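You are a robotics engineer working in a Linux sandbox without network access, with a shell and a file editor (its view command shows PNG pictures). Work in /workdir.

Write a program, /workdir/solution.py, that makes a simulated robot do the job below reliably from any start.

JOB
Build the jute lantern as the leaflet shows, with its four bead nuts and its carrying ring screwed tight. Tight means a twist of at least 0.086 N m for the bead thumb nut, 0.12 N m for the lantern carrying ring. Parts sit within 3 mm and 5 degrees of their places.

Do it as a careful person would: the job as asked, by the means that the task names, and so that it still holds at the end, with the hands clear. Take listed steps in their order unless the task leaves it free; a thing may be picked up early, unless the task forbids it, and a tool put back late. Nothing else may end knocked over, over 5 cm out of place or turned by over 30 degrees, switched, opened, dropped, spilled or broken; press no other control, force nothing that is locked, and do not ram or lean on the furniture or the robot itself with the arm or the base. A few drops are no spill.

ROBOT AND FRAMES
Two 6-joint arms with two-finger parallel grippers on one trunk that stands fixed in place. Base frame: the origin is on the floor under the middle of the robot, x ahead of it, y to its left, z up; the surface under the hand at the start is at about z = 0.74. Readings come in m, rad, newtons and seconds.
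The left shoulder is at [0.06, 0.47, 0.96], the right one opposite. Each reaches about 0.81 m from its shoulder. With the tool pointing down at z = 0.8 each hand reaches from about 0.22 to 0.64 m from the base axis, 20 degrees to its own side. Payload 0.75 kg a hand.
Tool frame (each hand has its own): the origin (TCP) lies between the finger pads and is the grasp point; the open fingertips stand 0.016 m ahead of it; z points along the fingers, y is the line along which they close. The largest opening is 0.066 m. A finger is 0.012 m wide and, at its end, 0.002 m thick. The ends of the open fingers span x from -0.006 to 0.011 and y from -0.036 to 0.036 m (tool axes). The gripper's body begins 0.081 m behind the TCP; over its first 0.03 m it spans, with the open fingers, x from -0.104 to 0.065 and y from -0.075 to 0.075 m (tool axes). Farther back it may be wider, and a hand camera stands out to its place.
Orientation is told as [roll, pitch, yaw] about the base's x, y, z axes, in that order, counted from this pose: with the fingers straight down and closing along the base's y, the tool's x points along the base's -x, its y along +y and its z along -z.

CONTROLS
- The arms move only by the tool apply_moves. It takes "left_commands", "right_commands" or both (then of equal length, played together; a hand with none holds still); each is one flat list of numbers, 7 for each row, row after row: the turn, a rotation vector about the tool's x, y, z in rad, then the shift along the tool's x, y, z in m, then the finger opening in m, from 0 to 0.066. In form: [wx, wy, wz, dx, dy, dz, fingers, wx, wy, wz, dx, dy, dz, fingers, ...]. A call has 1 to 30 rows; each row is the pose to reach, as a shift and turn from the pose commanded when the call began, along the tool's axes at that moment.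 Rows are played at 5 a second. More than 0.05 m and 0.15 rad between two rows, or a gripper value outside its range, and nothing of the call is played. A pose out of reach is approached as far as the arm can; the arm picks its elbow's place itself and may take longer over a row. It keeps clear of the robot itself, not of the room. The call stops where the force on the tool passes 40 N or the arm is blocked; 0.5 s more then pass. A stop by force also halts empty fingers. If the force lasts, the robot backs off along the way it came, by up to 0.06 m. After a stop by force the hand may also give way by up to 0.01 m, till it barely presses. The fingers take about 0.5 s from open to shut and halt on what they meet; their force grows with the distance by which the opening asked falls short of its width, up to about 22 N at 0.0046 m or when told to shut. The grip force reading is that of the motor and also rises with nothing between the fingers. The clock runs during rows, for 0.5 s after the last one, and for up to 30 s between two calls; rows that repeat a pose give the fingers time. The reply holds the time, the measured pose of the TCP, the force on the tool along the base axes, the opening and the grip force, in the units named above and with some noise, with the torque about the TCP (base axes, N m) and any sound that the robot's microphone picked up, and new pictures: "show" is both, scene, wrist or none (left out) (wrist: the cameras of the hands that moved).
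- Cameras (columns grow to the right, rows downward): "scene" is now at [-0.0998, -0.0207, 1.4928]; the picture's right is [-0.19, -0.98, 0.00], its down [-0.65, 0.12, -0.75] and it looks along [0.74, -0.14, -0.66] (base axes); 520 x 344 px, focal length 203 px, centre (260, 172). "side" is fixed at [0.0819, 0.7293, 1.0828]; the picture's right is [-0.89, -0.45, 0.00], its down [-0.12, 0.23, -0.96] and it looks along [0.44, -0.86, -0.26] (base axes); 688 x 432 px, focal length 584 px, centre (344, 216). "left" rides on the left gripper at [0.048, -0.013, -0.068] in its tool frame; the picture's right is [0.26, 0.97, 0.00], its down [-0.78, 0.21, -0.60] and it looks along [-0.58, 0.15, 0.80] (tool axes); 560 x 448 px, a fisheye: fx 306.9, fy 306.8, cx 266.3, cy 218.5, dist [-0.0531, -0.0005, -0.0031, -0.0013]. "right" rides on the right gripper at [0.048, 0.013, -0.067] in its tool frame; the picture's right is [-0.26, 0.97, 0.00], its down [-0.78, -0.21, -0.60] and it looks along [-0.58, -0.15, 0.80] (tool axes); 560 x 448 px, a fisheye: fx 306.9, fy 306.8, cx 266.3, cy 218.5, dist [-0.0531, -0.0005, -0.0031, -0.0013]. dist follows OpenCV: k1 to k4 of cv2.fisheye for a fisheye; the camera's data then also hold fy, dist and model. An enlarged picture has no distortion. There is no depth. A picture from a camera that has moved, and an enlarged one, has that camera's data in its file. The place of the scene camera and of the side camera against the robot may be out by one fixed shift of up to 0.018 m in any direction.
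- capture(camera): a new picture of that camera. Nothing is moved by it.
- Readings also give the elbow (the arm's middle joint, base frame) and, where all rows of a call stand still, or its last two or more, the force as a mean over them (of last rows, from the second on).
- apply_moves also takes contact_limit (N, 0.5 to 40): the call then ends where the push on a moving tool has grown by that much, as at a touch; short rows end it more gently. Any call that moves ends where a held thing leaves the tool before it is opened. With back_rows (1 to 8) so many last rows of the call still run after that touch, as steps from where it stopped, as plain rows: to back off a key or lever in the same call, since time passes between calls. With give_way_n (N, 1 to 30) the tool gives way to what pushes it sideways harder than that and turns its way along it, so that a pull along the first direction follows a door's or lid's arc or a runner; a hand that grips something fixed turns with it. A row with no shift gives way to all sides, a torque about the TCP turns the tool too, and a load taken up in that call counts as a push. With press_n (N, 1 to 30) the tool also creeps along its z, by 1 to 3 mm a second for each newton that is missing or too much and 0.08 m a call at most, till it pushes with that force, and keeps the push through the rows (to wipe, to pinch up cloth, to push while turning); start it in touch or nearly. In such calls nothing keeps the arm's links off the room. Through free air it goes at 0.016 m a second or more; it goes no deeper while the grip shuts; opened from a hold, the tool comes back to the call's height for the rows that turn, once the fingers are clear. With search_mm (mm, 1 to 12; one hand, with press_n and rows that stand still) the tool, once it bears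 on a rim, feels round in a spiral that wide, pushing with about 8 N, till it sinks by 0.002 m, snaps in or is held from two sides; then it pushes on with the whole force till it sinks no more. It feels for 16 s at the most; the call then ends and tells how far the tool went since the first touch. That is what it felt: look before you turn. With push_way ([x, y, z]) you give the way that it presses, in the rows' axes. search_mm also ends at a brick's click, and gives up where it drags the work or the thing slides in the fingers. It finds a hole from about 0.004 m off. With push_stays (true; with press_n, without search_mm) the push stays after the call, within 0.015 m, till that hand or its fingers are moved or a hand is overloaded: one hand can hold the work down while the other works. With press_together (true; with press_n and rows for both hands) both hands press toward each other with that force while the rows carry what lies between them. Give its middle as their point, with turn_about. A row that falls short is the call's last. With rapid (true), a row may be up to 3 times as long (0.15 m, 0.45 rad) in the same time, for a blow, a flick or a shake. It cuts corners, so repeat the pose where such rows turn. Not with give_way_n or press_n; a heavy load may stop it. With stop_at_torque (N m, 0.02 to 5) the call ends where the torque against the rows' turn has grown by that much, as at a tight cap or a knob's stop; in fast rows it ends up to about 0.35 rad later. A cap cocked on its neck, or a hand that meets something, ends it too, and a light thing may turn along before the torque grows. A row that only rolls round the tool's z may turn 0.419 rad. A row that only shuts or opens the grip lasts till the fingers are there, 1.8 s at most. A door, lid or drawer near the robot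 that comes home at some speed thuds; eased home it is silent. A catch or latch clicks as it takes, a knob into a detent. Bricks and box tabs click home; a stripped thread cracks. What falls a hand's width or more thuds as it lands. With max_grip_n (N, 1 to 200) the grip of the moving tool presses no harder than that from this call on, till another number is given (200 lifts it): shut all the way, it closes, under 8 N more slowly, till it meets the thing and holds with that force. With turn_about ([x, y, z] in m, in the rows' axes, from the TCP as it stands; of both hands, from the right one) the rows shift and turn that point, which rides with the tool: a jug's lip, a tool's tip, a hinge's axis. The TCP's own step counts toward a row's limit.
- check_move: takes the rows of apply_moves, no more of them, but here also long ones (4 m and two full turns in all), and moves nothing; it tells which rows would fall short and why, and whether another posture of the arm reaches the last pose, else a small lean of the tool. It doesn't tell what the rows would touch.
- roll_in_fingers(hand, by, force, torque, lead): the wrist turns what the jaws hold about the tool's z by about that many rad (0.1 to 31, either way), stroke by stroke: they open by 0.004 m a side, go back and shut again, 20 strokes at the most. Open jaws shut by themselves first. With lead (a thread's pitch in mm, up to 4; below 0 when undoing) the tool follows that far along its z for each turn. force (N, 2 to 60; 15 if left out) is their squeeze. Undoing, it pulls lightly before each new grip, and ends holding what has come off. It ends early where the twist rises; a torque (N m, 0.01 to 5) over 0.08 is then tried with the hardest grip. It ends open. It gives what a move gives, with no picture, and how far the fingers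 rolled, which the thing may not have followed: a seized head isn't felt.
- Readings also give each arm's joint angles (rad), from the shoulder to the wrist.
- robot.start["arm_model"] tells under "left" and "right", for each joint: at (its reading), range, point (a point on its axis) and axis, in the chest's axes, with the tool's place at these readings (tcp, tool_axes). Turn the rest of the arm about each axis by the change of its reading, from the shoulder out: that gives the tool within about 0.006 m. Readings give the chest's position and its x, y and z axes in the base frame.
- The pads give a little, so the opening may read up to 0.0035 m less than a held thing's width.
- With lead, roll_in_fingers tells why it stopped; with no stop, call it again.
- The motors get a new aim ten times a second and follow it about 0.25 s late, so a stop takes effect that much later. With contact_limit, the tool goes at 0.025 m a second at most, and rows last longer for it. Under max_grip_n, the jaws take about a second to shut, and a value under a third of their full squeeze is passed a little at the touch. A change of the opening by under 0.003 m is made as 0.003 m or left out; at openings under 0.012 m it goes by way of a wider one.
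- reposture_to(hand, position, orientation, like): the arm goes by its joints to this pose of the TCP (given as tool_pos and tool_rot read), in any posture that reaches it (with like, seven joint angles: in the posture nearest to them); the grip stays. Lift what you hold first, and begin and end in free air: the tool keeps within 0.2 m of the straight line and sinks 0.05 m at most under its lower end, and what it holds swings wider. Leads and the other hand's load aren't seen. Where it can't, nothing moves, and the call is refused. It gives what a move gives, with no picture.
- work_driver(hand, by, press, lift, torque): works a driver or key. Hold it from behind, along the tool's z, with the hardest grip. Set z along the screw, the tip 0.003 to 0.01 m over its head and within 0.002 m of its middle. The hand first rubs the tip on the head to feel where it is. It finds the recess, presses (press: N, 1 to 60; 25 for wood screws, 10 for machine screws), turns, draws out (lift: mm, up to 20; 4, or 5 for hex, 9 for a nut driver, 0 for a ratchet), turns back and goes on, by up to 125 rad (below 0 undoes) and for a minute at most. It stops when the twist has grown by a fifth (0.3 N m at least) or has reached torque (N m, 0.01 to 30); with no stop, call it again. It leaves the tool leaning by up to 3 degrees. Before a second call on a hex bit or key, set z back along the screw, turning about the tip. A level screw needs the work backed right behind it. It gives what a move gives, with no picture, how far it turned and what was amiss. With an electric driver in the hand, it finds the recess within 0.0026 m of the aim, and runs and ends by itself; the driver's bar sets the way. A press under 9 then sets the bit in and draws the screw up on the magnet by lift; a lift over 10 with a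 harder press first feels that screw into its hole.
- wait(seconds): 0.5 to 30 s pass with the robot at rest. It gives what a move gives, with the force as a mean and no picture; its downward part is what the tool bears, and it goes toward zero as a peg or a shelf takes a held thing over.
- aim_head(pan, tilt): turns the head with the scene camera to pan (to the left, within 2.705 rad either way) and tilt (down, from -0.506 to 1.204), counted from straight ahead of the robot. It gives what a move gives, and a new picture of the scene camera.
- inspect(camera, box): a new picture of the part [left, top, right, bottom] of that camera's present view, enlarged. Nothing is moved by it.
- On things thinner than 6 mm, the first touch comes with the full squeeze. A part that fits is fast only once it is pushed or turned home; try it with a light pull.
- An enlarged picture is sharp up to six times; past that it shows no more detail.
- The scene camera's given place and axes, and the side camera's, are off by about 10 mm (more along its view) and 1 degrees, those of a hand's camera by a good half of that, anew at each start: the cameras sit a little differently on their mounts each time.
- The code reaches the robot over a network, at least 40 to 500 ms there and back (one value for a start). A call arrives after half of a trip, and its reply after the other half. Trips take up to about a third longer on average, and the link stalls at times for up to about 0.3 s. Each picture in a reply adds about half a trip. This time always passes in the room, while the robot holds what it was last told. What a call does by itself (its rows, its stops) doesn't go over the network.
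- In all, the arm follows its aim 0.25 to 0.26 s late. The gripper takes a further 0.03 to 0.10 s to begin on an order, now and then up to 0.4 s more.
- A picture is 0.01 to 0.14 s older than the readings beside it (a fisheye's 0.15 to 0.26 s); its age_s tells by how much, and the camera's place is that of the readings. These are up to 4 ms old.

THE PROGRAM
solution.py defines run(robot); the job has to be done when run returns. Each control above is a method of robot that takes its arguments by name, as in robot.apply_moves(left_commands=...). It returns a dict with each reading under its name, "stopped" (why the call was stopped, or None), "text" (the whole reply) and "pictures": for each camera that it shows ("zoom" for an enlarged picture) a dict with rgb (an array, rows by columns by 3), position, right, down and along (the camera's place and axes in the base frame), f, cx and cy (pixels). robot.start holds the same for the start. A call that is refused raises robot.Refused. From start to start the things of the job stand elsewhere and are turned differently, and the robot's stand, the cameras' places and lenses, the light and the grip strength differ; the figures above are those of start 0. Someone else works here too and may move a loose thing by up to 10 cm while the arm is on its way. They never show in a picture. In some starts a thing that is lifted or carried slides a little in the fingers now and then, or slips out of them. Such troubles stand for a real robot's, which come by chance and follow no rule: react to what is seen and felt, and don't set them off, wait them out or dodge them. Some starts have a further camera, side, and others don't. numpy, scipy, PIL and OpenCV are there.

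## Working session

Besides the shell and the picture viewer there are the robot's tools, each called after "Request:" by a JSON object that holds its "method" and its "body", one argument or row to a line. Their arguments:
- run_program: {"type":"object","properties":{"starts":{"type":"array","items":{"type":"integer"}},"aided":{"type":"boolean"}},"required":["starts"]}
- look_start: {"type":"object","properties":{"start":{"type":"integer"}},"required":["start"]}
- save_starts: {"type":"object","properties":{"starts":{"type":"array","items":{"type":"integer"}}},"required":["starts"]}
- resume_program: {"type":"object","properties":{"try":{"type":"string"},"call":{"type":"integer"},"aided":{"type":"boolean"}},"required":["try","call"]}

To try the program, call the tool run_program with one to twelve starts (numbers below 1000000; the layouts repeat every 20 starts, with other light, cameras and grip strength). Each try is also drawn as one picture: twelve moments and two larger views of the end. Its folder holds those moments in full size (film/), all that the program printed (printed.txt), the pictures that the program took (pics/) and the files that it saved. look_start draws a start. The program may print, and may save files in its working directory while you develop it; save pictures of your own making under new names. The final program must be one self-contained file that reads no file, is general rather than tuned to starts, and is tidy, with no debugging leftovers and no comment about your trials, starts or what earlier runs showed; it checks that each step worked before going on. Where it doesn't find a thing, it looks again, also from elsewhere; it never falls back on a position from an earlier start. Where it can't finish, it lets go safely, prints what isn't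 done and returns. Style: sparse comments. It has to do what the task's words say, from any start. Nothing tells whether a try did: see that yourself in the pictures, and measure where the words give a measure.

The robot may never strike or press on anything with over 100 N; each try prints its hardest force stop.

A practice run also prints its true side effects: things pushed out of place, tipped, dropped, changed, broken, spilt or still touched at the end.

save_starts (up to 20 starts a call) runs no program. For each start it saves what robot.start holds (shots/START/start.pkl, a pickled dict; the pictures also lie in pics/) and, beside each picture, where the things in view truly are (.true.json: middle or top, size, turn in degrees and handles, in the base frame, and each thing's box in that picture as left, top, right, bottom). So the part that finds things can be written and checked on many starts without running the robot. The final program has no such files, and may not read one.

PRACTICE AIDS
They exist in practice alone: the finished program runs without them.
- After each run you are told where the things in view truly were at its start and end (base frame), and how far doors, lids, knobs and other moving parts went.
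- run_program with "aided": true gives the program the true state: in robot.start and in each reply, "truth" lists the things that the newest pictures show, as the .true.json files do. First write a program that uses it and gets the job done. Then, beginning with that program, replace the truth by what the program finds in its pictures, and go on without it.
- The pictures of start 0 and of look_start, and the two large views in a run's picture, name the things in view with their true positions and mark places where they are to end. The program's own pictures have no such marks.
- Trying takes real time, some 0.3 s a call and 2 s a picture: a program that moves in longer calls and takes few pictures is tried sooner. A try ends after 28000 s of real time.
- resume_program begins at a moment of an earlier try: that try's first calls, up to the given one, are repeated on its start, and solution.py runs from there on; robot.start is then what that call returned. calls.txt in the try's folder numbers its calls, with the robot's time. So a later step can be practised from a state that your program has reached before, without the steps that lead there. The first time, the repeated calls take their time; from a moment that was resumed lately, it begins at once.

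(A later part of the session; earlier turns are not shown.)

```bash
cd /workdir; cat src/i_find.py src/f_survey.py
```

```text
# ---------------------------------------------------------------- finding things

class Finder(Worker):
    def __init__(self, robot):
        super().__init__(robot)
        self.surveys, self.overviews, self.last_seen = [], [], {}

    def find_kit(self):
        """Finds the teal mat in the head camera and measures the base on it."""
        for pan in (0, 0.5, -0.5, 1.0, -1.0):
            picture = self.robot.aim_head(pan=pan, tilt=0.86)['pictures']['scene']
            kit = mat_pose(picture)
            if kit is None:
                continue
            middle = kit[:3, 3] - picture['position']
            picture = self.robot.aim_head(pan=float(np.arctan2(middle[1], middle[0])), tilt=0.86)['pictures']['scene']
            if self.settle_on(picture, mat_pose(picture)):
                return
        raise Trouble('the mat with the kit is nowhere in sight')

    def settle_on(self, picture, kit):
        if kit is None:
            return False
        self.stand_at(inv(kit))
        camera = Body('scene', inv(kit) @ given_pose(picture), cov=spread(0.6, 0.6, 9, 9))
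        self.lock_on(View(picture, camera))
        self.head.saw(camera)
        self.look([self.head], spots=[(vec(0, y, 0.03), 0.13) for y in (-0.28, 0, 0.28)])
        self.stand_at(self.head.pose.T @ inv(given_pose(picture)))
        return self.quality > 0.4

    def overview(self):
        self.look([self.head], spots=[(vec(-0.06, y, 0.02), 0.23) for y in (-0.24, 0.24)])
        return self.views

    def find_leaflet(self, views):
        """Finds the leaflet's white lower edge on the table behind the mat."""
        best = 0.5
        for yaw in np.arange(-16, 17) * DEG:
            points = np.c_[tuple(grid(np.arange(0.13, 0.27, 0.003), np.arange(-0.35, 0.35, 0.005), [-9 * MM]))] @ rot_z(yaw).T
            white = 0
            for view in views:
                tone = tones(view.sample(points))
                white = np.maximum(white, (tone[:, 0] > -0.6) & (np.abs(tone[:, 1:]).max(1) < 0.15))
            white = white.reshape(-1, 140).astype(np.float32)
            edge = cv2.blur(white[3:] * (1 - white[:-3]), (85, 1), borderType=cv2.BORDER_CONSTANT)
            if edge.max() > best:
                best, self.leaflet.T = edge.max(), at(*points[140 * 3 + edge.argmax(), :2], 0, yaw)

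    def loose(self, kind=None):
        held = [arm.held for arm in self.arms]
        return [part for part in self.parts if part not in self.built + held and kind in (None, part.name)]

    def missing(self):
        return [kind for kind, count in KIT.items() if sum(part.name == kind for part in self.parts) < count]

    def survey(self, eye, views):
        """Forgets the loose parts that the views show gone or show better, and takes in the missing ones that they show."""
        self.surveys = [Survey(view, self.bench, self.things()[1:]) for view in views]
        for part in self.loose():
            others = [thing for thing in self.things()[1:] if thing is not part]
            shown, filled = max(survey.match(part, survey.open(others))[2:] for survey in self.surveys)
            if shown > 0.5 and (filled < 0.5 or part.shown < min(shown - 0.1, 0.7)):
                note('GONE', part.name, part.p / MM, shown, filled)
                self.forget(part)
        for kind in self.missing():
            while kind in self.missing() and self.discover(kind, eye):
                pass

    def scan(self):
        for arm in self.arms:
            self.park(arm)
        self.survey(self.head, self.overview())
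        self.overviews = self.surveys

    def forget(self, part):
        self.parts.remove(part)
        self.last_seen[part.name] = part.p

    def discover(self, kind, eye):
        shape, things = self.shapes[kind], self.things()[1:]
        spots = [([(survey.match(Body(kind, T, shape), survey.open(things))[0], T)], survey)
                 for holder in HOLDERS.get(kind, []) for T in [at(*vec(*holder) * MM)] for survey in self.surveys]
        if max([poses[0][0] for poses, _ in spots], default=0) < 0.45:
            spots += [(poses, survey) for survey in self.surveys for poses in survey.search(kind, shape, things)]
        least = 0.45 if kind == 'ring' else 0.36
        for poses, survey in sorted(spots, key=lambda spot: -max(map(first, spot[0])))[:3]:
            trials = [Body(kind, T, shape) for rating, T in poses if rating > max(least, 0.7 * max(map(first, poses)))]
            if not trials:
                break
            views = eye.close_up(survey.view.camera, *self.spot(trials[0])) or [survey.view]
            share, part = max([(self.study(trial, views, 3), trial) for trial in trials], key=first)
            rating, _, part.shown, _ = survey.match(part, survey.open(things))
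            note('FOUND', kind, share, rating, part.shown, pose_text(part.T))
            if share > 0.45 and rating > least:
                if kind == 'panel':
                    part.label = 'rosette' if self.redness(part, views[0]) > 0.1 else 'lattice'
                self.parts.append(part)
                return True
        return False

    def peer(self, point, radius, skip=()):
        """Surveys the surroundings of the point from above with a hand's camera; returns each camera's closest view."""
        for arm in sorted(self.arms, key=lambda arm: norm(arm.frames(HOME)[0][:3, 3] - point)):
            self.park(self.other(arm))
            q = self.viewpoint(arm, point, radius, lambda heading, rise, far: 2 * (rise - 1.15) ** 2 + 3 * far, skip, near=0.19)
            if q is not None:
                self.travel(arm, q, OPEN)
                self.look([arm, self.head], spots=[(point, 1.6 * radius)])
                self.survey(arm, self.views[:1])
                return list({view.camera: view for view in self.views}.values())
        return []

    def hunt(self, wanted):
        """Looks into what the head camera cannot see, until wanted() is true."""
        points = np.c_[tuple(grid(np.arange(-0.21, 0.22, 0.02), np.arange(-0.48, 0.49, 0.02), [0.01]))]
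        unseen = clearance(np.c_[points, 0 * points[:, 0]][:, None], self.things()[1:], 0.02) > 0.01
        off_mat = norm(points - np.clip(points, (-0.19, -0.39, 0), (0.13, 0.39, 1)), axis=1)
        hope = np.exp(-off_mat / 0.04) + sum(2 * np.exp(-norm(points - p, axis=1) / 0.07) for p in self.last_seen.values())
        nearby = np.exp(-np.sum((points[:, None] - points) ** 2, -1) / 0.04 ** 2)
        for _ in range(14):
            for survey in self.surveys:
                unseen &= ~survey.bare(points, self.things()[1:])
            if wanted() or not unseen.any():
                break
            k = np.argmax(nearby @ (unseen * hope) * unseen)
            unseen &= nearby[k] < 0.5
            note('HUNT', points[k] / MM, self.missing())
            self.peer(points[k], 0.03)

    def examine(self, part):
        """Finds the part anew from close by, and returns it as two cameras see it."""
        middle = carry(part.T, part.shape.middle)
        if part.name not in HOLDERS:
            part.shown = 0
        views = self.peer(middle, part.shape.radius, [part])
        for part in self.loose(part.name):
            if norm(carry(part.T, part.shape.middle) - middle) < max(part.shape.radius, 0.015):
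                if views:
                    self.study(part, views, 3)
                note('EXAMINED', part.name, pose_text(part.T))
                return part
        raise Trouble(f'the {part.name} is not where it was')

    def study(self, part, views, doubt):
        """Tries the ways in which the part may be turned and keeps the one that the views bear out best."""
        things, shape = [thing for thing in self.things() if thing is not part], part.shape
        middle, ray = carry(part.T, shape.middle), unit(part.p - views[0].camera.p)
        uneven = np.ptp(ground(1.4 * carry(part.T, shape.corners) - 0.4 * middle)) > 0 and (ground(middle) < 0 or part.name in ('ring', 'nut'))
        level = lean_of(part.T) < 0.1 and not uneven and part.name != 'nut'
        surveys = [Survey(view, self.bench, things[1:] + [part]) for view in views if part.name == 'ring']
        trials = []
        for aspect in ASPECTS.get(part.name, [EYE]):
            R = part.T[:3, :3] @ aspect
            rise = carry(resting(shape, R, middle) - resting(shape, part.T[:3, :3], middle), shape.middle)[2]
            trial = Body(part.name, frame(R, middle - R @ shape.middle + ray * rise / min(ray[2], -0.3)), shape)
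            trial.cov = spread(1 if level else 12 if uneven or part.name == 'nut' else 3, 8, doubt, 0.7)
            trial.cov[3:, 3:] += np.outer(ray, ray) * ((7 if uneven else 0.5) * MM) ** 2
            share, _ = fit(views, things + [trial], [trial], [trial], starts=32, rounds=5, spacing=4)[trial]
            looks = [survey.match(trial, survey.open(things[1:]))[0] for survey in surveys] or [hollows_shown(view, trial, things) for view in views]
            afloat = abs(trial.p[2] - resting(shape, trial.T[:3, :3], middle)[2, 3]) * (part.name == 'nut' and not uneven)
            trials.append((share + 0.7 * np.mean(looks) - afloat / (20 * MM), share, trial))
        _, share, best = max(trials, key=first)
        part.T, part.cov = best.T, best.cov
        return share

    def redness(self, part, view):
        points = np.c_[tuple(grid([0], np.linspace(-20, 20, 15), np.linspace(30, 70, 15)))] * MM
        return np.mean(tones(view.sample(carry(part.T, points)))[:, 1] > 0.55)


def hollows_shown(view, part, things):
    """How well the dark spots on the part agree with its holes and grooves (a correlation)."""
    corners = view.project(carry(part.T, part.shape.corners))
    pixels = np.c_[tuple(grid(*np.linspace(corners.min(0), corners.max(0), 80).T))]
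    _, owner, paint, rise = cast(view.camera.p, view.rays(pixels), [part] + things)
    own = (owner == 0) & view.lens.shows(pixels) & ((rise > 0.7) | (part.name != 'post'))
    hollow = np.isin(paint[own], [PAINT['hollow'], PAINT['bore']])
    if not 3 < hollow.sum() < len(hollow):
        return 0
    dark = -tones(cv2.remap(view.rgb, pixels[None, own].astype(np.float32), None, cv2.INTER_LINEAR))[0, :, 0]
    return np.corrcoef(hollow, np.maximum(dark, np.median(dark)))[0, 1]


def mat_pose(picture):
    """The kit's frame in the robot's, roughly, from the teal that the picture shows at the height of the table."""
    view = View(picture, Body('scene', given_pose(picture)))
    tone = tones(view.level(1))
    teal = (tone[..., 1] < -0.17) & (tone[..., 2] < -0.03)
    points = view.on_level(np.argwhere(teal)[:, ::-1], 0.75)
    cells = ((points[:, :2] + 1) / 0.01).astype(int)
    near = np.all((cells >= 0) & (cells < 200), axis=1)
    plan = np.zeros((200, 200), np.uint8)
    plan[tuple(cells[near].T)] = 1
    _, labels = cv2.connectedComponents(cv2.dilate(cv2.morphologyEx(plan, cv2.MORPH_OPEN, np.ones((2, 2))), np.ones((7, 7))))
    labels = labels[tuple(cells[near].T)]
    if np.count_nonzero(labels) < 500:
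        return None
    points = points[near][labels == np.bincount(labels[labels > 0]).argmax()]
    yaws = np.arange(-45, 45, 0.5) * DEG
    ends = np.percentile(points @ rot_z(yaws), [0.2, 99.8], axis=1)
    k = np.prod((ends[1] - ends[0])[:, :2], axis=1).argmin()
    return frame(rot_z(yaws[k])) @ at(*(ends[:, k].mean(0) - vec(DIM['mat_x0'] + DIM['mat_x1'], 0, 0) * MM / 2))

# ---------------------------------------------------------------- what lies on the bench

KIT = dict(panel=4, plate=1, roof=1, post=4, socket=1, candle=1, nut=4, ring=1)
# The range of brightness, red-green and yellow-blue in which each surface shows; other surfaces may look like anything.
RANGES = dict(wood=[(-0.6, -0.03, 0.0), (1, 0.24, 0.47)], jute=[(-0.7, 0.03, 0.1), (0.4, 0.25, 0.35)],
              cord=[(-1.3, 0.1, 0.2), (0.3, 0.36, 0.55)],
              walnut=[(-3, 0.12, 0.12), (-0.45, 0.42, 0.5)], hollow=[(-3, 0.05, 0.05), (-0.6, 0.5, 0.5)],
              red=[(-3, 0.55, 0.2), (1, 2, 2)], wax=[(-0.75, -0.1, -0.03), (1, 0.12, 0.2)],
              brass=[(-3, -0.2, 0.45), (1, 0.5, 2)], steel=[(-3, -0.3, 0.5), (1, 0.5, 2)])


def yawed(R, span, step):
    return list(rot_z(np.arange(0, span, step) * DEG) @ R)


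ON_SIDE, RING_LYING = rot_x(np.pi / 2), rot_x(101.5 * DEG)
POSTURES = dict(panel=[yawed(EYE, 180, 15)], plate=[yawed(EYE, 90, 10)], roof=[yawed(EYE, 90, 10)], socket=[[EYE]], nut=[[EYE]],
                post=[yawed(EYE, 90, 30), yawed(ON_SIDE, 180, 9)], candle=[[EYE], yawed(ON_SIDE, 360, 20)],
                ring=[yawed(RING_LYING, 360, 20)])
ASPECTS = dict(post=yawed(EYE, 360, 30), ring=RING_LYING.T @ yawed(RING_LYING, 360, 24),
               nut=[EYE] + yawed(rot_x(np.pi / 4), 360, 60) + yawed(ON_SIDE, 180, 30))


def ground(points):
    x, y = points[..., 0] / MM, points[..., 1] / MM
    return np.where((x > DIM['mat_x0']) & (x < DIM['mat_x1']) & (np.abs(y) < DIM['mat_y']), 0, -DIM['mat_t'] * MM)


def resting(shape, R, middle):
    """The pose in which the shape, turned by R, rests on the bench with its middle over this point."""
    T = frame(R, middle - R @ shape.middle)
    corners = carry(T, shape.corners)
    return shifted(T, UP * (ground(0.5 * (corners + middle)) - corners[:, 2]).max())


def local_mean(values, weights, width):
    sums = np.dstack([values * weights, weights]).astype(np.float32)
    sums = cv2.blur(cv2.blur(sums, (width, width)), (width, width))
    return sums[..., :-1] / (sums[..., -1:] + 1e-4)


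class Survey:
    """One view at half size: where it shows something that is neither mat nor table, and what that looks like."""

    def __init__(self, view, bench, things):
        self.view, self.eye = view, view.camera.p
        self.size = tuple(view.lens.size.astype(int)[::-1] // 2)
        pixels = 2 * np.c_[tuple(grid(*map(range, self.size)))][:, ::-1] + 0.5
        self.rays = view.rays(pixels)
        depth, _, paint, rise = cast(self.eye, self.rays, [bench])
        mat, table = ((view.lens.shows(pixels) & (paint == PAINT[name]) & (rise > least)).reshape(self.size)
                      for name, least in (('mat', -1), ('table', 0.5)))
        self.fixed, self.covers = self.grown(~(mat | table)), {}
        self.grain = (2 * depth / view.lens.f[0]).reshape(self.size)
        fine = tones(view.level(1))
        tone = self.halved(fine)
        teal = np.clip((tone[..., 1:] @ vec(-0.88, -0.47) - 0.06) / 0.13, 0, 1)
        fringe = cv2.dilate((fine[..., 1] < -0.04).astype(np.uint8), np.ones((5, 5), np.uint8))
        weights = plain = (table & self.open(things) & (teal < 0.5))[..., None]
        for _ in range(3):
            usual = local_mean(tone, weights, int(np.clip(0.04 / np.median(self.grain), 9, 60)))
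            weights = plain * np.exp(-np.sum(((tone - usual) / [0.12, 0.06, 0.06]) ** 2, -1, keepdims=True))
        odd = np.sum(((fine - cv2.resize(usual, fine.shape[1::-1])) * [1, 2, 2]) ** 2, -1)
        rough = (fine[..., 0] - cv2.GaussianBlur(fine[..., 0], (0, 0), 2.0)) ** 2
        odd, rough = (np.sqrt(cv2.GaussianBlur(self.halved(values * (1 - fringe)), (0, 0), 0.7)) for values in (odd, rough))
        brown = self.grown(table) & (tone[..., 1:].max(-1) < 0.5)
        self.thing = np.where(brown, np.clip((odd - 0.08) / 0.12, 0, 1), 1) * (1 - teal)
        self.signs = np.repeat(self.thing[None], len(PAINT), 0)
        for name, (low, high) in RANGES.items():
            beyond = np.maximum(np.maximum(low - tone, tone - high), 0) / [0.25, 0.07, 0.08]
            self.signs[PAINT[name]] *= np.exp(-np.sum(beyond ** 2, -1))
        self.signs[PAINT['cord']] *= np.where(brown, np.clip(rough / 0.06, 0.2, 1), 1)

    def halved(self, picture):
        return cv2.resize(picture.astype(np.float32), self.size[::-1], interpolation=cv2.INTER_AREA)

    def grown(self, mask, by=1):
        return cv2.dilate(mask.reshape(self.size).astype(np.uint8), np.ones((2 * by + 1, 2 * by + 1), np.uint8)) > 0

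    def open(self, things):
        """Where none of the things is in the picture."""
        for thing in things:
            if self.covers.get(thing, (None,))[0] is not thing.T:
                self.covers[thing] = thing.T, self.grown(cast(self.eye, self.rays, [thing])[1] == 0, 1 + 2 * (thing.name not in KIT))
        return ~np.any([self.fixed] + [self.covers[thing][1] for thing in things], 0)

    def cell(self, point):
        return (self.view.project(point)[0, ::-1] - 0.5) / 2

    def match(self, body, free, reach=0):
        """Slides the body's likeness over the picture; returns the best rating, its shift, the share shown and the share filled."""
        middle = carry(body.T, body.shape.middle)
        radius = body.shape.radius / norm(middle - self.eye) * self.view.lens.f[0] / 2
        step = max(int(radius / 10), 1)
        marks = np.arange(-int(1.3 * radius / step) - 2, int(1.3 * radius / step) + 3) * step
        cells = np.c_[tuple(grid(marks, marks))] + np.round(self.cell(middle)).astype(int)
        _, owner, paint, _ = cast(self.eye, self.view.rays(2 * cells[:, ::-1] + 0.5), [body])
        inside = owner == 0
        used = cv2.dilate(inside.reshape(len(marks), -1).astype(np.uint8), np.ones((5, 5), np.uint8)).ravel() > 0
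        cells, inside, paint = cells[used], inside[used], paint[used]
        if not inside.any():
            return 0, vec(0, 0), 0, 0
        marks = np.arange(-int(reach * radius / step), int(reach * radius / step) + 1) * step
        shifts = np.c_[tuple(grid(marks, marks))]
        row, column = (np.clip(cells[:, k] + shifts[:, k:k + 1], 0, self.size[k] - 1) for k in (0, 1))
        shown = free[row, column]

        def mean(values, where):
            return np.sum(values * shown * where, 1) / (np.sum(shown * where, 1) + 1e-3)

        share, thing = shown[:, inside].mean(1), self.thing[row, column]
        rating = np.sqrt(share) * mean(self.signs[paint, row, column], inside) * (1 - 0.6 * mean(thing, ~inside))
        k = rating.argmax()
        return rating[k], shifts[k], share[k], mean(thing, inside)[k]

    def bare(self, points, things):
        """Which of the points show as plain mat or table."""
        plain = ~self.grown(~self.open(things) | (self.thing > 0.5))
        row, column = np.clip(self.view.project(points)[:, ::-1] / 2, 0, np.subtract(self.size, 1)).astype(int).T
        return plain[row, column]

    def search(self, kind, shape, things):
        """For each likely spot, the best rated pose that a part of this kind has there in each posture."""
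        free = self.open(things)
        paints = np.intersect1d(np.concatenate([solid[1] for solid in shape.solids]), [PAINT[name] for name in RANGES])
        width = int(max(1.2 * shape.radius / np.median(self.grain[free] if free.any() else self.grain), 2)) | 1
        signs = cv2.blur(self.signs[paints].max(0) * free, (width, width))
        for _ in range(5):
            if signs.max() < 0.12:
                break
            peak = np.array(np.unravel_index(signs.argmax(), self.size))
            cv2.circle(signs, peak[::-1].tolist(), width, 0, -1)
            yield [max((self.tried(Body(kind, self.under(shape, R, peak), shape), free) for R in posture), key=first)
                   for posture in POSTURES[kind]]

    def tried(self, body, free):
        rating, shift, *_ = self.match(body, free, 0.8)
        return rating, self.under(body.shape, body.T[:3, :3], self.cell(carry(body.T, body.shape.middle)) + shift)

    def under(self, shape, R, cell):
        """The resting pose whose middle shows in that cell."""
        T = resting(shape, R, 0 * UP)
        for _ in range(2):
            T = resting(shape, R, self.view.on_level(2 * cell[::-1] + 0.5, carry(T, shape.middle)[2])[0])
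        return T
```

```bash
cd /workdir; cat src/e_cell.py src/d_arm.py
```

```text
# ---------------------------------------------------------------- the workplace: routes and looks

HOME = vec(0.1, -0.6, 1.95, 0, 1.6, 0)


def grid(*axes):
    return [a.ravel() for a in np.meshgrid(*axes, indexing='ij')]


def found_share(result):
    return sum(share * count for share, count in result) / max(sum(count for _, count in result), 1)


class Cell:
    """Everything is kept in the kit's frame, whose origin lies on the mat under the middle of the lantern's base."""

    def __init__(self, robot):
        self.robot, self.head = robot, Head(robot)
        self.arms = [Arm(robot, 'right'), Arm(robot, 'left')]
        self.shapes = {name: make(DIM) for name, make in MAKERS.items()}
        self.bench = Body('bench', frame(), self.shapes['bench'])
        self.base = Body('base', frame(), self.shapes['base'], spread(0.01, 0.2, 0.3, 0.02))
        self.landmarks, self.parts, self.built = [self.bench, self.base], [], self.base.riders
        self.leaflet = Body('leaflet', at(0.16, 0, 0), make_leaflet())
        self.trunk = Body('trunk', frame(), make_blocks([((-300, -620, 0), (185, 620, 845)), ((-200, -120, 0), (20, 120, 1600))]))

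    def stand_at(self, T):
        """Sets where the robot's own frame lies, as far as the head camera tells."""
        self.trunk.T = T
        for arm in self.arms:
            arm.footing = T
            arm.calibrate()

    def other(self, arm):
        return self.arms[1 - self.arms.index(arm)]

    def things(self):
        return self.landmarks + self.parts + [self.leaflet] + self.arms[0].bodies() + self.arms[1].bodies()

    def obstacles(self, arm, skip=(), with_other=True):
        things = [thing for thing in self.landmarks + self.parts if thing not in skip and thing is not arm.held]
        return things + [self.leaflet, self.trunk] + (self.other(arm).bodies() if with_other else [])

    def route(self, arm, goal, gap, wide):
        """A joint path that keeps clear of all things, timed by how much room it has; None if there is none."""
        def away(q):
            return norm((q[:, None] - ends) * LEVERS, axis=2)

        def room(q):
            widest = gaps + (gaps.max() - gaps) * np.clip(away(q) / 0.03 - 1, 0, 1)
            return clearance(arm.hull(q, widest.min(1), load), things, 0.045)

        def spare(q):
            return room(q) - np.minimum(tight - 0.3 * np.abs(tight) - MM + 7 * wide * away(q), wide).min(1)

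        ends, gaps = np.array([arm.q, goal]), np.maximum(vec(arm.gap, gap), arm.opening if arm.held else 0)
        load, things = arm.load(), self.obstacles(arm)
        tight, random = room(ends), np.random.default_rng(1)
        nodes = [ends, [HOME]]
        for q, T in zip(ends, arm.hand(ends)):
            back, up = grid([0, 0.04, 0.09, 0.15], [0, 0.03, 0.07, 0.13, 0.2])
            nodes.append(arm.solve(shifted(T, np.outer(up, UP) - np.outer(back, T[:3, 2])))[1:])
            lift, fold = grid([0.07, 0.15, 0.3], [0, 0.2, 0.5])
            nodes.append(q + np.outer(lift, [0, -1, 0, 0, 0.7, 0]) + np.outer(fold, [0, -0.7, 1, 0, -0.3, 0]))
        nodes = np.concatenate(nodes)
        pairs, mix = nodes[random.integers(len(nodes), size=(2, 50))], random.random((50, 6))
        nodes = np.r_[nodes, pairs[0] * mix + pairs[1] * (1 - mix) + random.normal(size=(50, 6)) * 0.1]
        nodes = np.r_[ends, nodes[2:][leeway(nodes[2:]) > 0]]
        nodes = nodes[np.r_[True, True, spare(nodes[2:]) > 0]]
        cost, checked = norm((nodes[:, None] - nodes) * LEVERS, axis=2) + 0.03, set()
        while len(checked) < 500:
            far, before = dijkstra(cost, indices=0, return_predecessors=True)
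            if not np.isfinite(far[1]):
                break
            way = [1]
            while way[0]:
                way.insert(0, before[way[0]])
            for edge in zip(way, way[1:]):
                if edge not in checked:
                    checked.add(edge)
                    if spare(resampled(nodes[list(edge)], 0.015)).min() < 0:
                        cost[edge] = cost[edge[::-1]] = np.inf
                        cost[edge, :] += 0.001 * len(checked)
                        break
            else:
                path = resampled(nodes[way], 0.01)
                left = np.linspace(0.01 * len(path), 0, len(path))
                pace = np.clip(np.minimum(0.9 * room(path), 0.012 + 0.5 * left), 0.008, 0.04)
                times = np.r_[0, np.cumsum(norm(np.diff(path, axis=0) * LEVERS, axis=1) / pace[1:])]
                marks = np.linspace(0, times[-1], int(times[-1]) + 2)[1:]
                return np.stack([np.interp(marks, times, column) for column in path.T], 1)

    def travel(self, arm, goal, gap=None, rest=3):
        """Goes there by a free way, and changes the opening once the fingers are in the clear."""
        gap = arm.gap if gap is None else gap
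        for wide in (0.022, 0.011, 0.005):
            path = self.route(arm, goal, gap, wide)
            if path is not None:
                gone = norm((path - arm.q) * LEVERS, axis=1)
                return arm.play(path, rest=rest, gap=np.where(np.maximum.accumulate(gone) < min(0.06, gone[-1] / 2), arm.gap, gap))
        raise Trouble(f'the {arm.name} arm finds no free way')

    def park(self, arm):
        if np.abs(arm.q - HOME).max() > 0.1:
            self.travel(arm, HOME, rest=0)

    def in_sight(self, eye, points, things):
        """The share of the points that nothing hides from there."""
        distance = norm(points - eye, axis=1)
        return np.mean(cast(eye, unit(points - eye), things)[0] > distance)

    def viewpoint(self, arm, target, radius, wish, skip=(), near=0.14, also=()):
        """Joint angles from which the hand's camera sees the target, and also these sets of points.

        wish rates heading, elevation and distance.
        """
        heading, rise, far = grid(np.arange(-180, 180, 15) * DEG, vec(12, 22, 34, 47, 60, 72) * DEG, near + vec(0, 0.05, 0.11, 0.18, 0.27, 0.38))
        R = pointing(heading, np.pi / 2 - rise - 0.9)
        eyes = target - far[:, None] * np.c_[np.cos(heading) * np.cos(rise), np.sin(heading) * np.cos(rise), -np.sin(rise)]
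        q = arm.solve(frame(R, eyes - R @ arm.mount.p))
        cost = wish(heading, rise, far) + 0.5 * norm((q - arm.q) * LEVERS, axis=1) + np.where(leeway(q) > 0.03, 0, np.inf)
        best = np.argsort(cost)[:min(np.isfinite(cost).sum(), 120)]
        if len(best):
            best = best[clearance(arm.hull(q[best], arm.opening, arm.load()), self.obstacles(arm), 0.04) > 0.03][:40]
        sights, things = [target + radius * np.r_[circle(8), [UP]], *also], self.obstacles(arm, skip)
        cost = [cost[k] - 2 * sum(self.in_sight(eyes[k], points, things) for points in sights) for k in best]
        return q[best[np.argmin(cost)]] if len(best) else None

    def lock_on(self, view):
        """Finds a camera's pose from a rough guess, trying other guesses until the picture agrees."""
        camera, random, trials = view.camera, np.random.default_rng(2), []
        guess, cov = camera.T, camera.cov
        for n in range(14):
            camera.T, camera.cov = nudged(guess, random.multivariate_normal(np.zeros(6), cov) * (n > 0)), 2 * cov
            result = fit([view], self.things(), [camera], self.landmarks + self.parts, starts=64, rounds=6)
            trials.append((found_share(result.values()), camera.T, camera.cov))
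            if trials[-1][0] > 0.55:
                break
        share, T, sure = max(trials, key=first)
        note('LOCK', camera.name, len(trials), share)
        camera.T, camera.cov = (T, 9 * sure + spread(0.15, 0.15, 0.8, 0.8)) if share > 0.42 else (guess, cov)
        return share > 0.42

    def look(self, eyes, subjects=(), spots=(), starts=12):
        """Measures the cameras' and the subjects' poses; returns how much of each subject's outline was found.

        The built parts help to place the base, except for a nut in the hand: they have play on the rods that it has to meet.
        """
        things, views, cameras, locked = self.things(), [], [eye.camera() for eye in eyes], True
        for eye, camera in zip(eyes, cameras):
            if eye is not self.head:
                views.append(eye.whole(camera))
                if np.trace(camera.cov[3:, 3:]) > (4 * MM) ** 2:
                    locked &= self.lock_on(views[-1])
            for point, radius in spots:
                views += eye.close_up(camera, point, radius)
        self.base.cov = self.base.cov + spread(0.005, 0.02, 0.04, 0.01)
        threading = any(arm.held and arm.held.name == 'nut' for arm in self.arms) and len(eyes) > 1
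        known = self.landmarks + [part for part in self.built if part not in subjects and not threading]
        result = fit(views, things, [*cameras, self.base, *subjects], [*known, *subjects], starts=starts)
        self.views, self.quality = views, found_share([result[thing] for thing in known]) * locked
        if self.quality > 0.3:
            for eye, camera in zip(eyes, cameras):
                eye.saw(camera)
        for arm in self.arms:
            if arm.held in subjects:
                arm.take(arm.held)
        return [result[subject] for subject in subjects]

    def jostled(self):
        """The base has some play in its cradle, and may have used it; it lies flat unless it is clearly tipped."""
        if lean_of(self.base.T) < 1.2 * DEG:
            move = at(*self.base.p[:2], 0, yaw_of(self.base.T)) @ inv(self.base.T)
            for body in [self.base, *self.built]:
                body.T = move @ body.T
        self.base.cov = spread(0.02, 0.5, 0.7, 0.04)

    def find_base(self):
        self.base.cov = spread(1.5, 1.5, 2.5, 1.5)
        self.look([self.head], spots=[(0.06 * UP, 0.12)], starts=48)
        self.jostled()

    def find_mount(self, arm):
        """Places the hand's camera against the fingers that it sees."""
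        fingers = [Body('finger', at(0, way * arm.opening / 2, 0), shape) for way, shape in zip((1, -1), arm.shapes)]
        trial = Body(arm.name, arm.mount.T, cov=arm.mount.cov)
        result = fit([arm.whole(trial)], fingers, [trial], starts=64, rounds=6)
        if found_share(result.values()) > 0.6:
            arm.mount.T, arm.mount.cov = trial.T, 4 * trial.cov + spread(0.1, 0.1, 0.2, 0.2)
            arm.calibrate()
        return found_share(result.values())

# ---------------------------------------------------------------- the arms

SHOULDER, UPPER_ARM, FOREARM, TOOL = vec(0.06, -0.47, 0.96), vec(0.0597, 0, 0.3), 0.3, 0.1997
JOINT_LOW, JOINT_HIGH = vec(-2.6, -1.6, 0.42, -2.9, 0.15, -2.95), vec(2.6, 1.195, 2.9, 2.9, 2.12, 2.95)
LEVERS = vec(0.75, 0.75, 0.5, 0.25, 0.25, 0.2)
TOOL_DOWN = np.diag([-1.0, 1.0, -1.0])
OPEN = 0.066
# Spread of the joints' zero points, of the arm's footing and of the tool's seat, which the cameras then measure.
ARM_DOUBT = np.r_[vec(1, 1, 1, 2.5, 2.5, 2.5, 0.8, 0.8, 1.5) * DEG, [15 * MM] * 3, [0.5 * DEG] * 3, [1.2 * MM] * 3]


def pointing(heading, tilt, lean=0.0):
    """Tool axes with the fingers tilted from straight down toward the heading and closing across it."""
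    return rot_z(heading) @ rot_x(lean) @ rot_y(np.pi - tilt)


def links(side, q):
    """Frames of the upper arm, the forearm and the tool in the robot's frame."""
    q = np.moveaxis(q, -1, 0)
    upper = frame(rot_z(side * q[0]) @ rot_y(q[1]), SHOULDER * [1, side, 1])
    fore = upper @ frame(rot_y(q[2]) @ rot_z(side * q[3]), UPPER_ARM)
    R = rot_y(q[4]) @ rot_z(side * q[5])
    return upper, fore, fore @ frame(R, UP * FOREARM + R[..., 2] * TOOL)


def joints_at(side, T):
    x, y, z = np.moveaxis(T[..., :3, 3] - TOOL * T[..., :3, 2] - SHOULDER * [1, side, 1], -1, 0)
    upper, crook, heading = norm(UPPER_ARM), np.arctan2(UPPER_ARM[0], UPPER_ARM[2]), np.arctan2(y, x)
    bend = np.arccos(np.clip((x * x + y * y + z * z - upper ** 2 - FOREARM ** 2) / (2 * upper * FOREARM), -1, 1))
    rise = np.arctan2(np.hypot(x, y), z) - np.arctan2(FOREARM * np.sin(bend), upper + FOREARM * np.cos(bend))
    M = rot_y(-rise - bend) @ rot_z(-heading) @ T[..., :3, :3]
    return np.stack([side * heading, rise - crook, bend + crook, side * np.arctan2(M[..., 1, 2], M[..., 0, 2]),
                     np.arccos(np.clip(M[..., 2, 2], -1, 1)), side * np.arctan2(M[..., 2, 1], -M[..., 2, 0])], -1)


def leeway(q):
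    """How far the joints are from their nearest limit; below zero where the pose is out of reach."""
    return np.minimum(q - JOINT_LOW, JOINT_HIGH - q).min(-1)


def resampled(path, step):
    """The joint path in rows no longer than step (metres at the hand)."""
    lengths = np.r_[0, np.cumsum(norm(np.diff(path, axis=0) * LEVERS, axis=1))]
    marks = np.linspace(0, lengths[-1], int(lengths[-1] / step) + 2)
    return np.stack([np.interp(marks, lengths, column) for column in np.transpose(path)], 1)


class Eye:
    def __init__(self, robot, name):
        self.robot, self.name, self.lens = robot, name, Lens(robot.start['pictures'][name])

    def whole(self, camera):
        return View(self.robot.capture(camera=self.name)['pictures'][self.name], camera)

    def close_up(self, camera, point, radius):
        """An enlarged view round the point, if the camera has it in sight."""
        local, size = carry(inv(camera.T), point[None]), self.lens.size
        middle = self.lens.project(local)
        half = np.maximum(size / size.min() * radius * self.lens.f / norm(local), size / 12)
        if local[0, 2] < 0 or not self.lens.shows(middle)[0] or half[0] > 0.3 * size[0]:
            return []
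        middle = np.clip(middle[0], half, size - half)
        reply = self.robot.inspect(camera=self.name, box=np.r_[middle - half, middle + half].tolist())
        return [View(reply['pictures']['zoom'], camera)]


class Head(Eye):
    def __init__(self, robot):
        super().__init__(robot, 'scene')
        self.pose = None

    def camera(self):
        return Body(self.name, self.pose.T, cov=self.pose.cov + spread(0.005, 0.005, 0.05, 0.05))

    def saw(self, camera):
        self.pose = camera


class Arm(Eye):
    def __init__(self, robot, name):
        super().__init__(robot, name)
        self.side = 1 if name == 'right' else -1
        self.footing, self.lag = frame(), np.zeros((3, 6))
        self.range = 0.998 * np.delete(robot.start['arm_model'][name]['range'], 2, 0).T
        self.start_afresh()
        self.held, self.grip, self.hold, self.gap = None, None, None, OPEN
        self.read(robot.start)
        self.command = self.q
        self.given_mount = inv(links(self.side, self.q)[2]) @ given_pose(robot.start['pictures'][name])
        self.mount = Body(name, self.given_mount, cov=spread(0.7, 0.7, 4.5, 6))
        self.spheres = hand_spheres(self.side)
        self.shapes = [make_finger(1), make_finger(-1), make_blocks(palm_boxes(self.side)),
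                       make_blocks([((-30, -30, -25), (30, 30, 300))]), make_blocks([((-30, -35, 0), (85, 35, 330))])]

    def start_afresh(self):
        self.errors, self.doubt, self.sights = np.zeros(18), np.diag(ARM_DOUBT ** 2), []
        self.calibrate()

    def read(self, reply):
        R = Rotation.from_euler('xyz', reply[self.name + '_tool_rot']).as_matrix() @ TOOL_DOWN
        self.q = joints_at(self.side, frame(R, reply[self.name + '_tool_pos']))
        self.opening, self.moment = reply[self.name + '_finger_gap'], vec(*reply[self.name + '_moment'])
        if self.held:
            self.held.T = self.hand() @ self.grip

    def frames(self, q):
        upper, fore, tool = links(self.side, q + self.errors[:6])
        return self.base @ upper, self.base @ fore, self.base @ tool @ self.seat

    def hand(self, q=None):
        return self.frames(self.q if q is None else q)[2]

    def solve(self, T):
        return joints_at(self.side, inv(self.base) @ T @ inv(self.seat)) - self.errors[:6]

    def bodies(self, q=None, gap=None):
        upper, fore, hand = self.frames(self.q if q is None else q)
        half = (self.opening if gap is None else gap) / 2
        poses = [hand @ at(0, half, 0), hand @ at(0, -half, 0), hand, fore, upper]
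        return [Body(self.name, T, shape) for T, shape in zip(poses, self.shapes)]

    def hull(self, q, gap, load=None):
        """Spheres that cover the forearm, the hand and its load at each of these joint angles."""
        _, fore, hand = self.frames(q)
        rows = self.spheres if load is None else np.r_[self.spheres, np.insert(load, 4, 0, 1)]
        points = carry(hand, rows[:, :3]) + (hand[:, :3, 1] * np.reshape(gap, (-1, 1)))[:, None] * rows[:, 4:]
        points = np.concatenate([points, carry(fore, np.outer(np.linspace(0, FOREARM, 9), UP))], 1)
        return np.concatenate([points, np.broadcast_to(np.r_[rows[:, 3], [0.045] * 9][:, None], (*points.shape[:2], 1))], 2)

    def load(self):
        if self.held:
            return np.c_[carry(self.grip, self.held.shape.spheres[:, :3]), self.held.shape.spheres[:, 3]]

    def take(self, part):
        self.held, self.grip = part, inv(self.hand()) @ part.T

    def camera_at(self, errors, q):
        base, seat = nudged(frame(), errors[6:12]) @ self.footing, nudged(frame(), errors[12:])
        return base @ links(self.side, q + errors[:6])[2] @ seat @ self.mount.T

    def sensitivity(self, q):
        now = self.camera_at(self.errors, q)
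        return now, np.stack([twist_between(now, self.camera_at(self.errors + step, q)) for step in np.eye(18) * 1e-5], -1) / 1e-5

    def camera(self):
        T, J = self.sensitivity(self.q)
        return Body(self.name, T, cov=J @ self.doubt @ J.T + spread(0.12, 0.12, 0.6, 0.6))

    def saw(self, camera):
        self.sights.append((self.q, camera.T, camera.cov))
        self.calibrate()

    def calibrate(self):
        """Fits the arm's errors to where its camera was seen to be, trusting recent and nearby sights most."""
        if self.sights:
            q, seen, cov = (np.array(column) for column in zip(*self.sights[-60:]))
            remote = np.minimum(norm((q - q[-1]) * LEVERS, axis=1) / 0.1 + 0.15 * np.arange(len(q))[::-1], 1)
            weights = np.linalg.inv(2 * cov + spread(0.1, 0.1, 0.5, 0.5) * (0.01 + remote ** 2)[:, None, None])
            for _ in range(4):
                now, J = self.sensitivity(q)
                miss = twist_between(now, seen)
                W = weights / (1 + np.einsum('ni,nij,nj->n', miss, weights, miss) / 200)[:, None, None]
                self.doubt = np.linalg.inv(np.einsum('nia,nij,njb->ab', J, W, J) + np.diag(ARM_DOUBT ** -2))
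                self.errors = self.errors + self.doubt @ (np.einsum('nia,nij,nj->a', J, W, miss) - self.errors / ARM_DOUBT ** 2)
        self.base, self.seat = nudged(frame(), self.errors[6:12]) @ self.footing, nudged(frame(), self.errors[12:])

    def trail(self, q, way):
        """By how much friction and weight keep each joint off its command when it moves this way (-1, 0 or 1)."""
        weight = 2.35e-3 * (6.8 * np.sin(q[1] + 0.2) + 4.05 * np.sin(q[1] + q[2]) + 0.3)
        middle = vec(-0.7e-3, 6.5e-3 + weight, 7e-3, 0, 1.5e-3, 0)
        half = vec(2.7e-3, 3.5e-3 + abs(weight), 7e-3, 3e-3, 4.5e-3, 3e-3)
        low, high = middle - half + self.lag[1], middle + half + self.lag[-1]
        return (low + high) / 2 - way * (high - low) / 2

    def send(self, commands, gap, **options):
        commands = np.clip(commands, *self.range)
        poses = links(self.side, np.r_[[self.command], commands])[2]
        steps = twist_between(poses[:-1], poses[1:])
        longest = 0.145 * (2 if options.get('rapid') else 1)
        counts = np.maximum(norm(steps[:, :3], axis=1) / longest, norm(steps[:, 3:], axis=1) / 0.048).astype(int) + 1
        commands = np.concatenate([np.linspace(a, b, n + 1)[1:] for a, b, n in zip([self.command, *commands], commands, counts)])
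        gaps = np.repeat(gap + 0 * counts, counts)
        for row in range(0, len(commands), 30):
            some, gap = commands[row:row + 30], gaps[row:row + 30]
            poses = inv(links(self.side, self.command)[2]) @ links(self.side, some)[2]
            rows = np.c_[turn_vector(poses[:, :3, :3]), poses[:, :3, 3], gap]
            reply = self.robot.apply_moves(**{self.name + '_commands': rows.ravel().tolist()}, **options)
            self.command, self.gap = some[-1], gap[-1]
            self.read(reply)
            if reply['stopped']:
                self.command = self.q - self.trail(self.q, 0)
                with suppress(self.robot.Refused):
                    self.sync(self.command)
                raise Stopped(f'the {self.name} arm was {reply["stopped"]}')

    def play(self, path, free=True, rest=0, gap=None, **options):
        """Runs through the joint path, commanding each joint ahead by what its friction holds it back."""
        steps = np.diff(np.r_[[self.q], path], axis=0)
        moving = np.abs(steps).sum(0) > vec(0.3, 0.3, 0.5, 1.5, 1.2, 1.5) * 1e-3
        ways = np.sign(steps) * moving
        commands = [q - self.trail(q, way) for q, way in zip(path, ways)]
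        gap = self.gap if gap is None else np.pad(gap, (1, rest), 'edge')
        self.send(np.array([self.q - self.trail(self.q, 0.7 * ways[0])] + commands + commands[-1:] * rest), gap, **options)
        if free:
            for j, way in enumerate(ways[-1].astype(int)):
                if way and np.all(ways[-3:, j] == way):
                    miss = np.clip(self.q[j] - path[-1][j], -6e-3, 6e-3)
                    self.lag[way, j] = np.clip(self.lag[way, j] + 0.3 * miss, -0.015, 0.015)

    def slide(self, goal, step=0.012, free=True, rest=0, partly=False):
        """Moves the hand along a straight line; with partly, as far as the arm can."""
        start = self.hand()
        twist = twist_between(start, goal)
        count = int(max(norm(twist[3:]), 0.15 * norm(twist[:3])) / step) + 1
        path = self.solve(between(start, goal, np.arange(1, count + 1) / count))
        fine = np.minimum.accumulate((leeway(path) > -0.08) & (np.abs(np.diff(np.r_[[self.q], path], axis=0)).max(1) < 0.8))
        if not (fine[-1] or partly):
            raise Trouble(f'the {self.name} arm does not reach that far')
        if fine[0]:
            self.play(path[fine], free, rest)

    def set_gap(self, gap, rest=0, **options):
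        self.send(np.array([self.command] * (1 + rest)), float(np.clip(gap, 0, OPEN)), **options)

    def has_crept(self):
        was = self.hand()
        self.set_gap(self.gap)
        return norm(twist_between(was, self.hand())[3:]) > 0.8 * MM

    def sync(self, q):
        """Goes there by the joints, which also makes the commanded pose known, at the start and after a stop."""
        T = links(self.side, q)[2]
        reply = self.robot.reposture_to(hand=self.name, position=T[:3, 3].tolist(), like=np.insert(q, 2, 0).tolist(),
                                        orientation=Rotation.from_matrix(T[:3, :3] @ TOOL_DOWN).as_euler('xyz').tolist())
        self.command = q
        self.read(reply)
```

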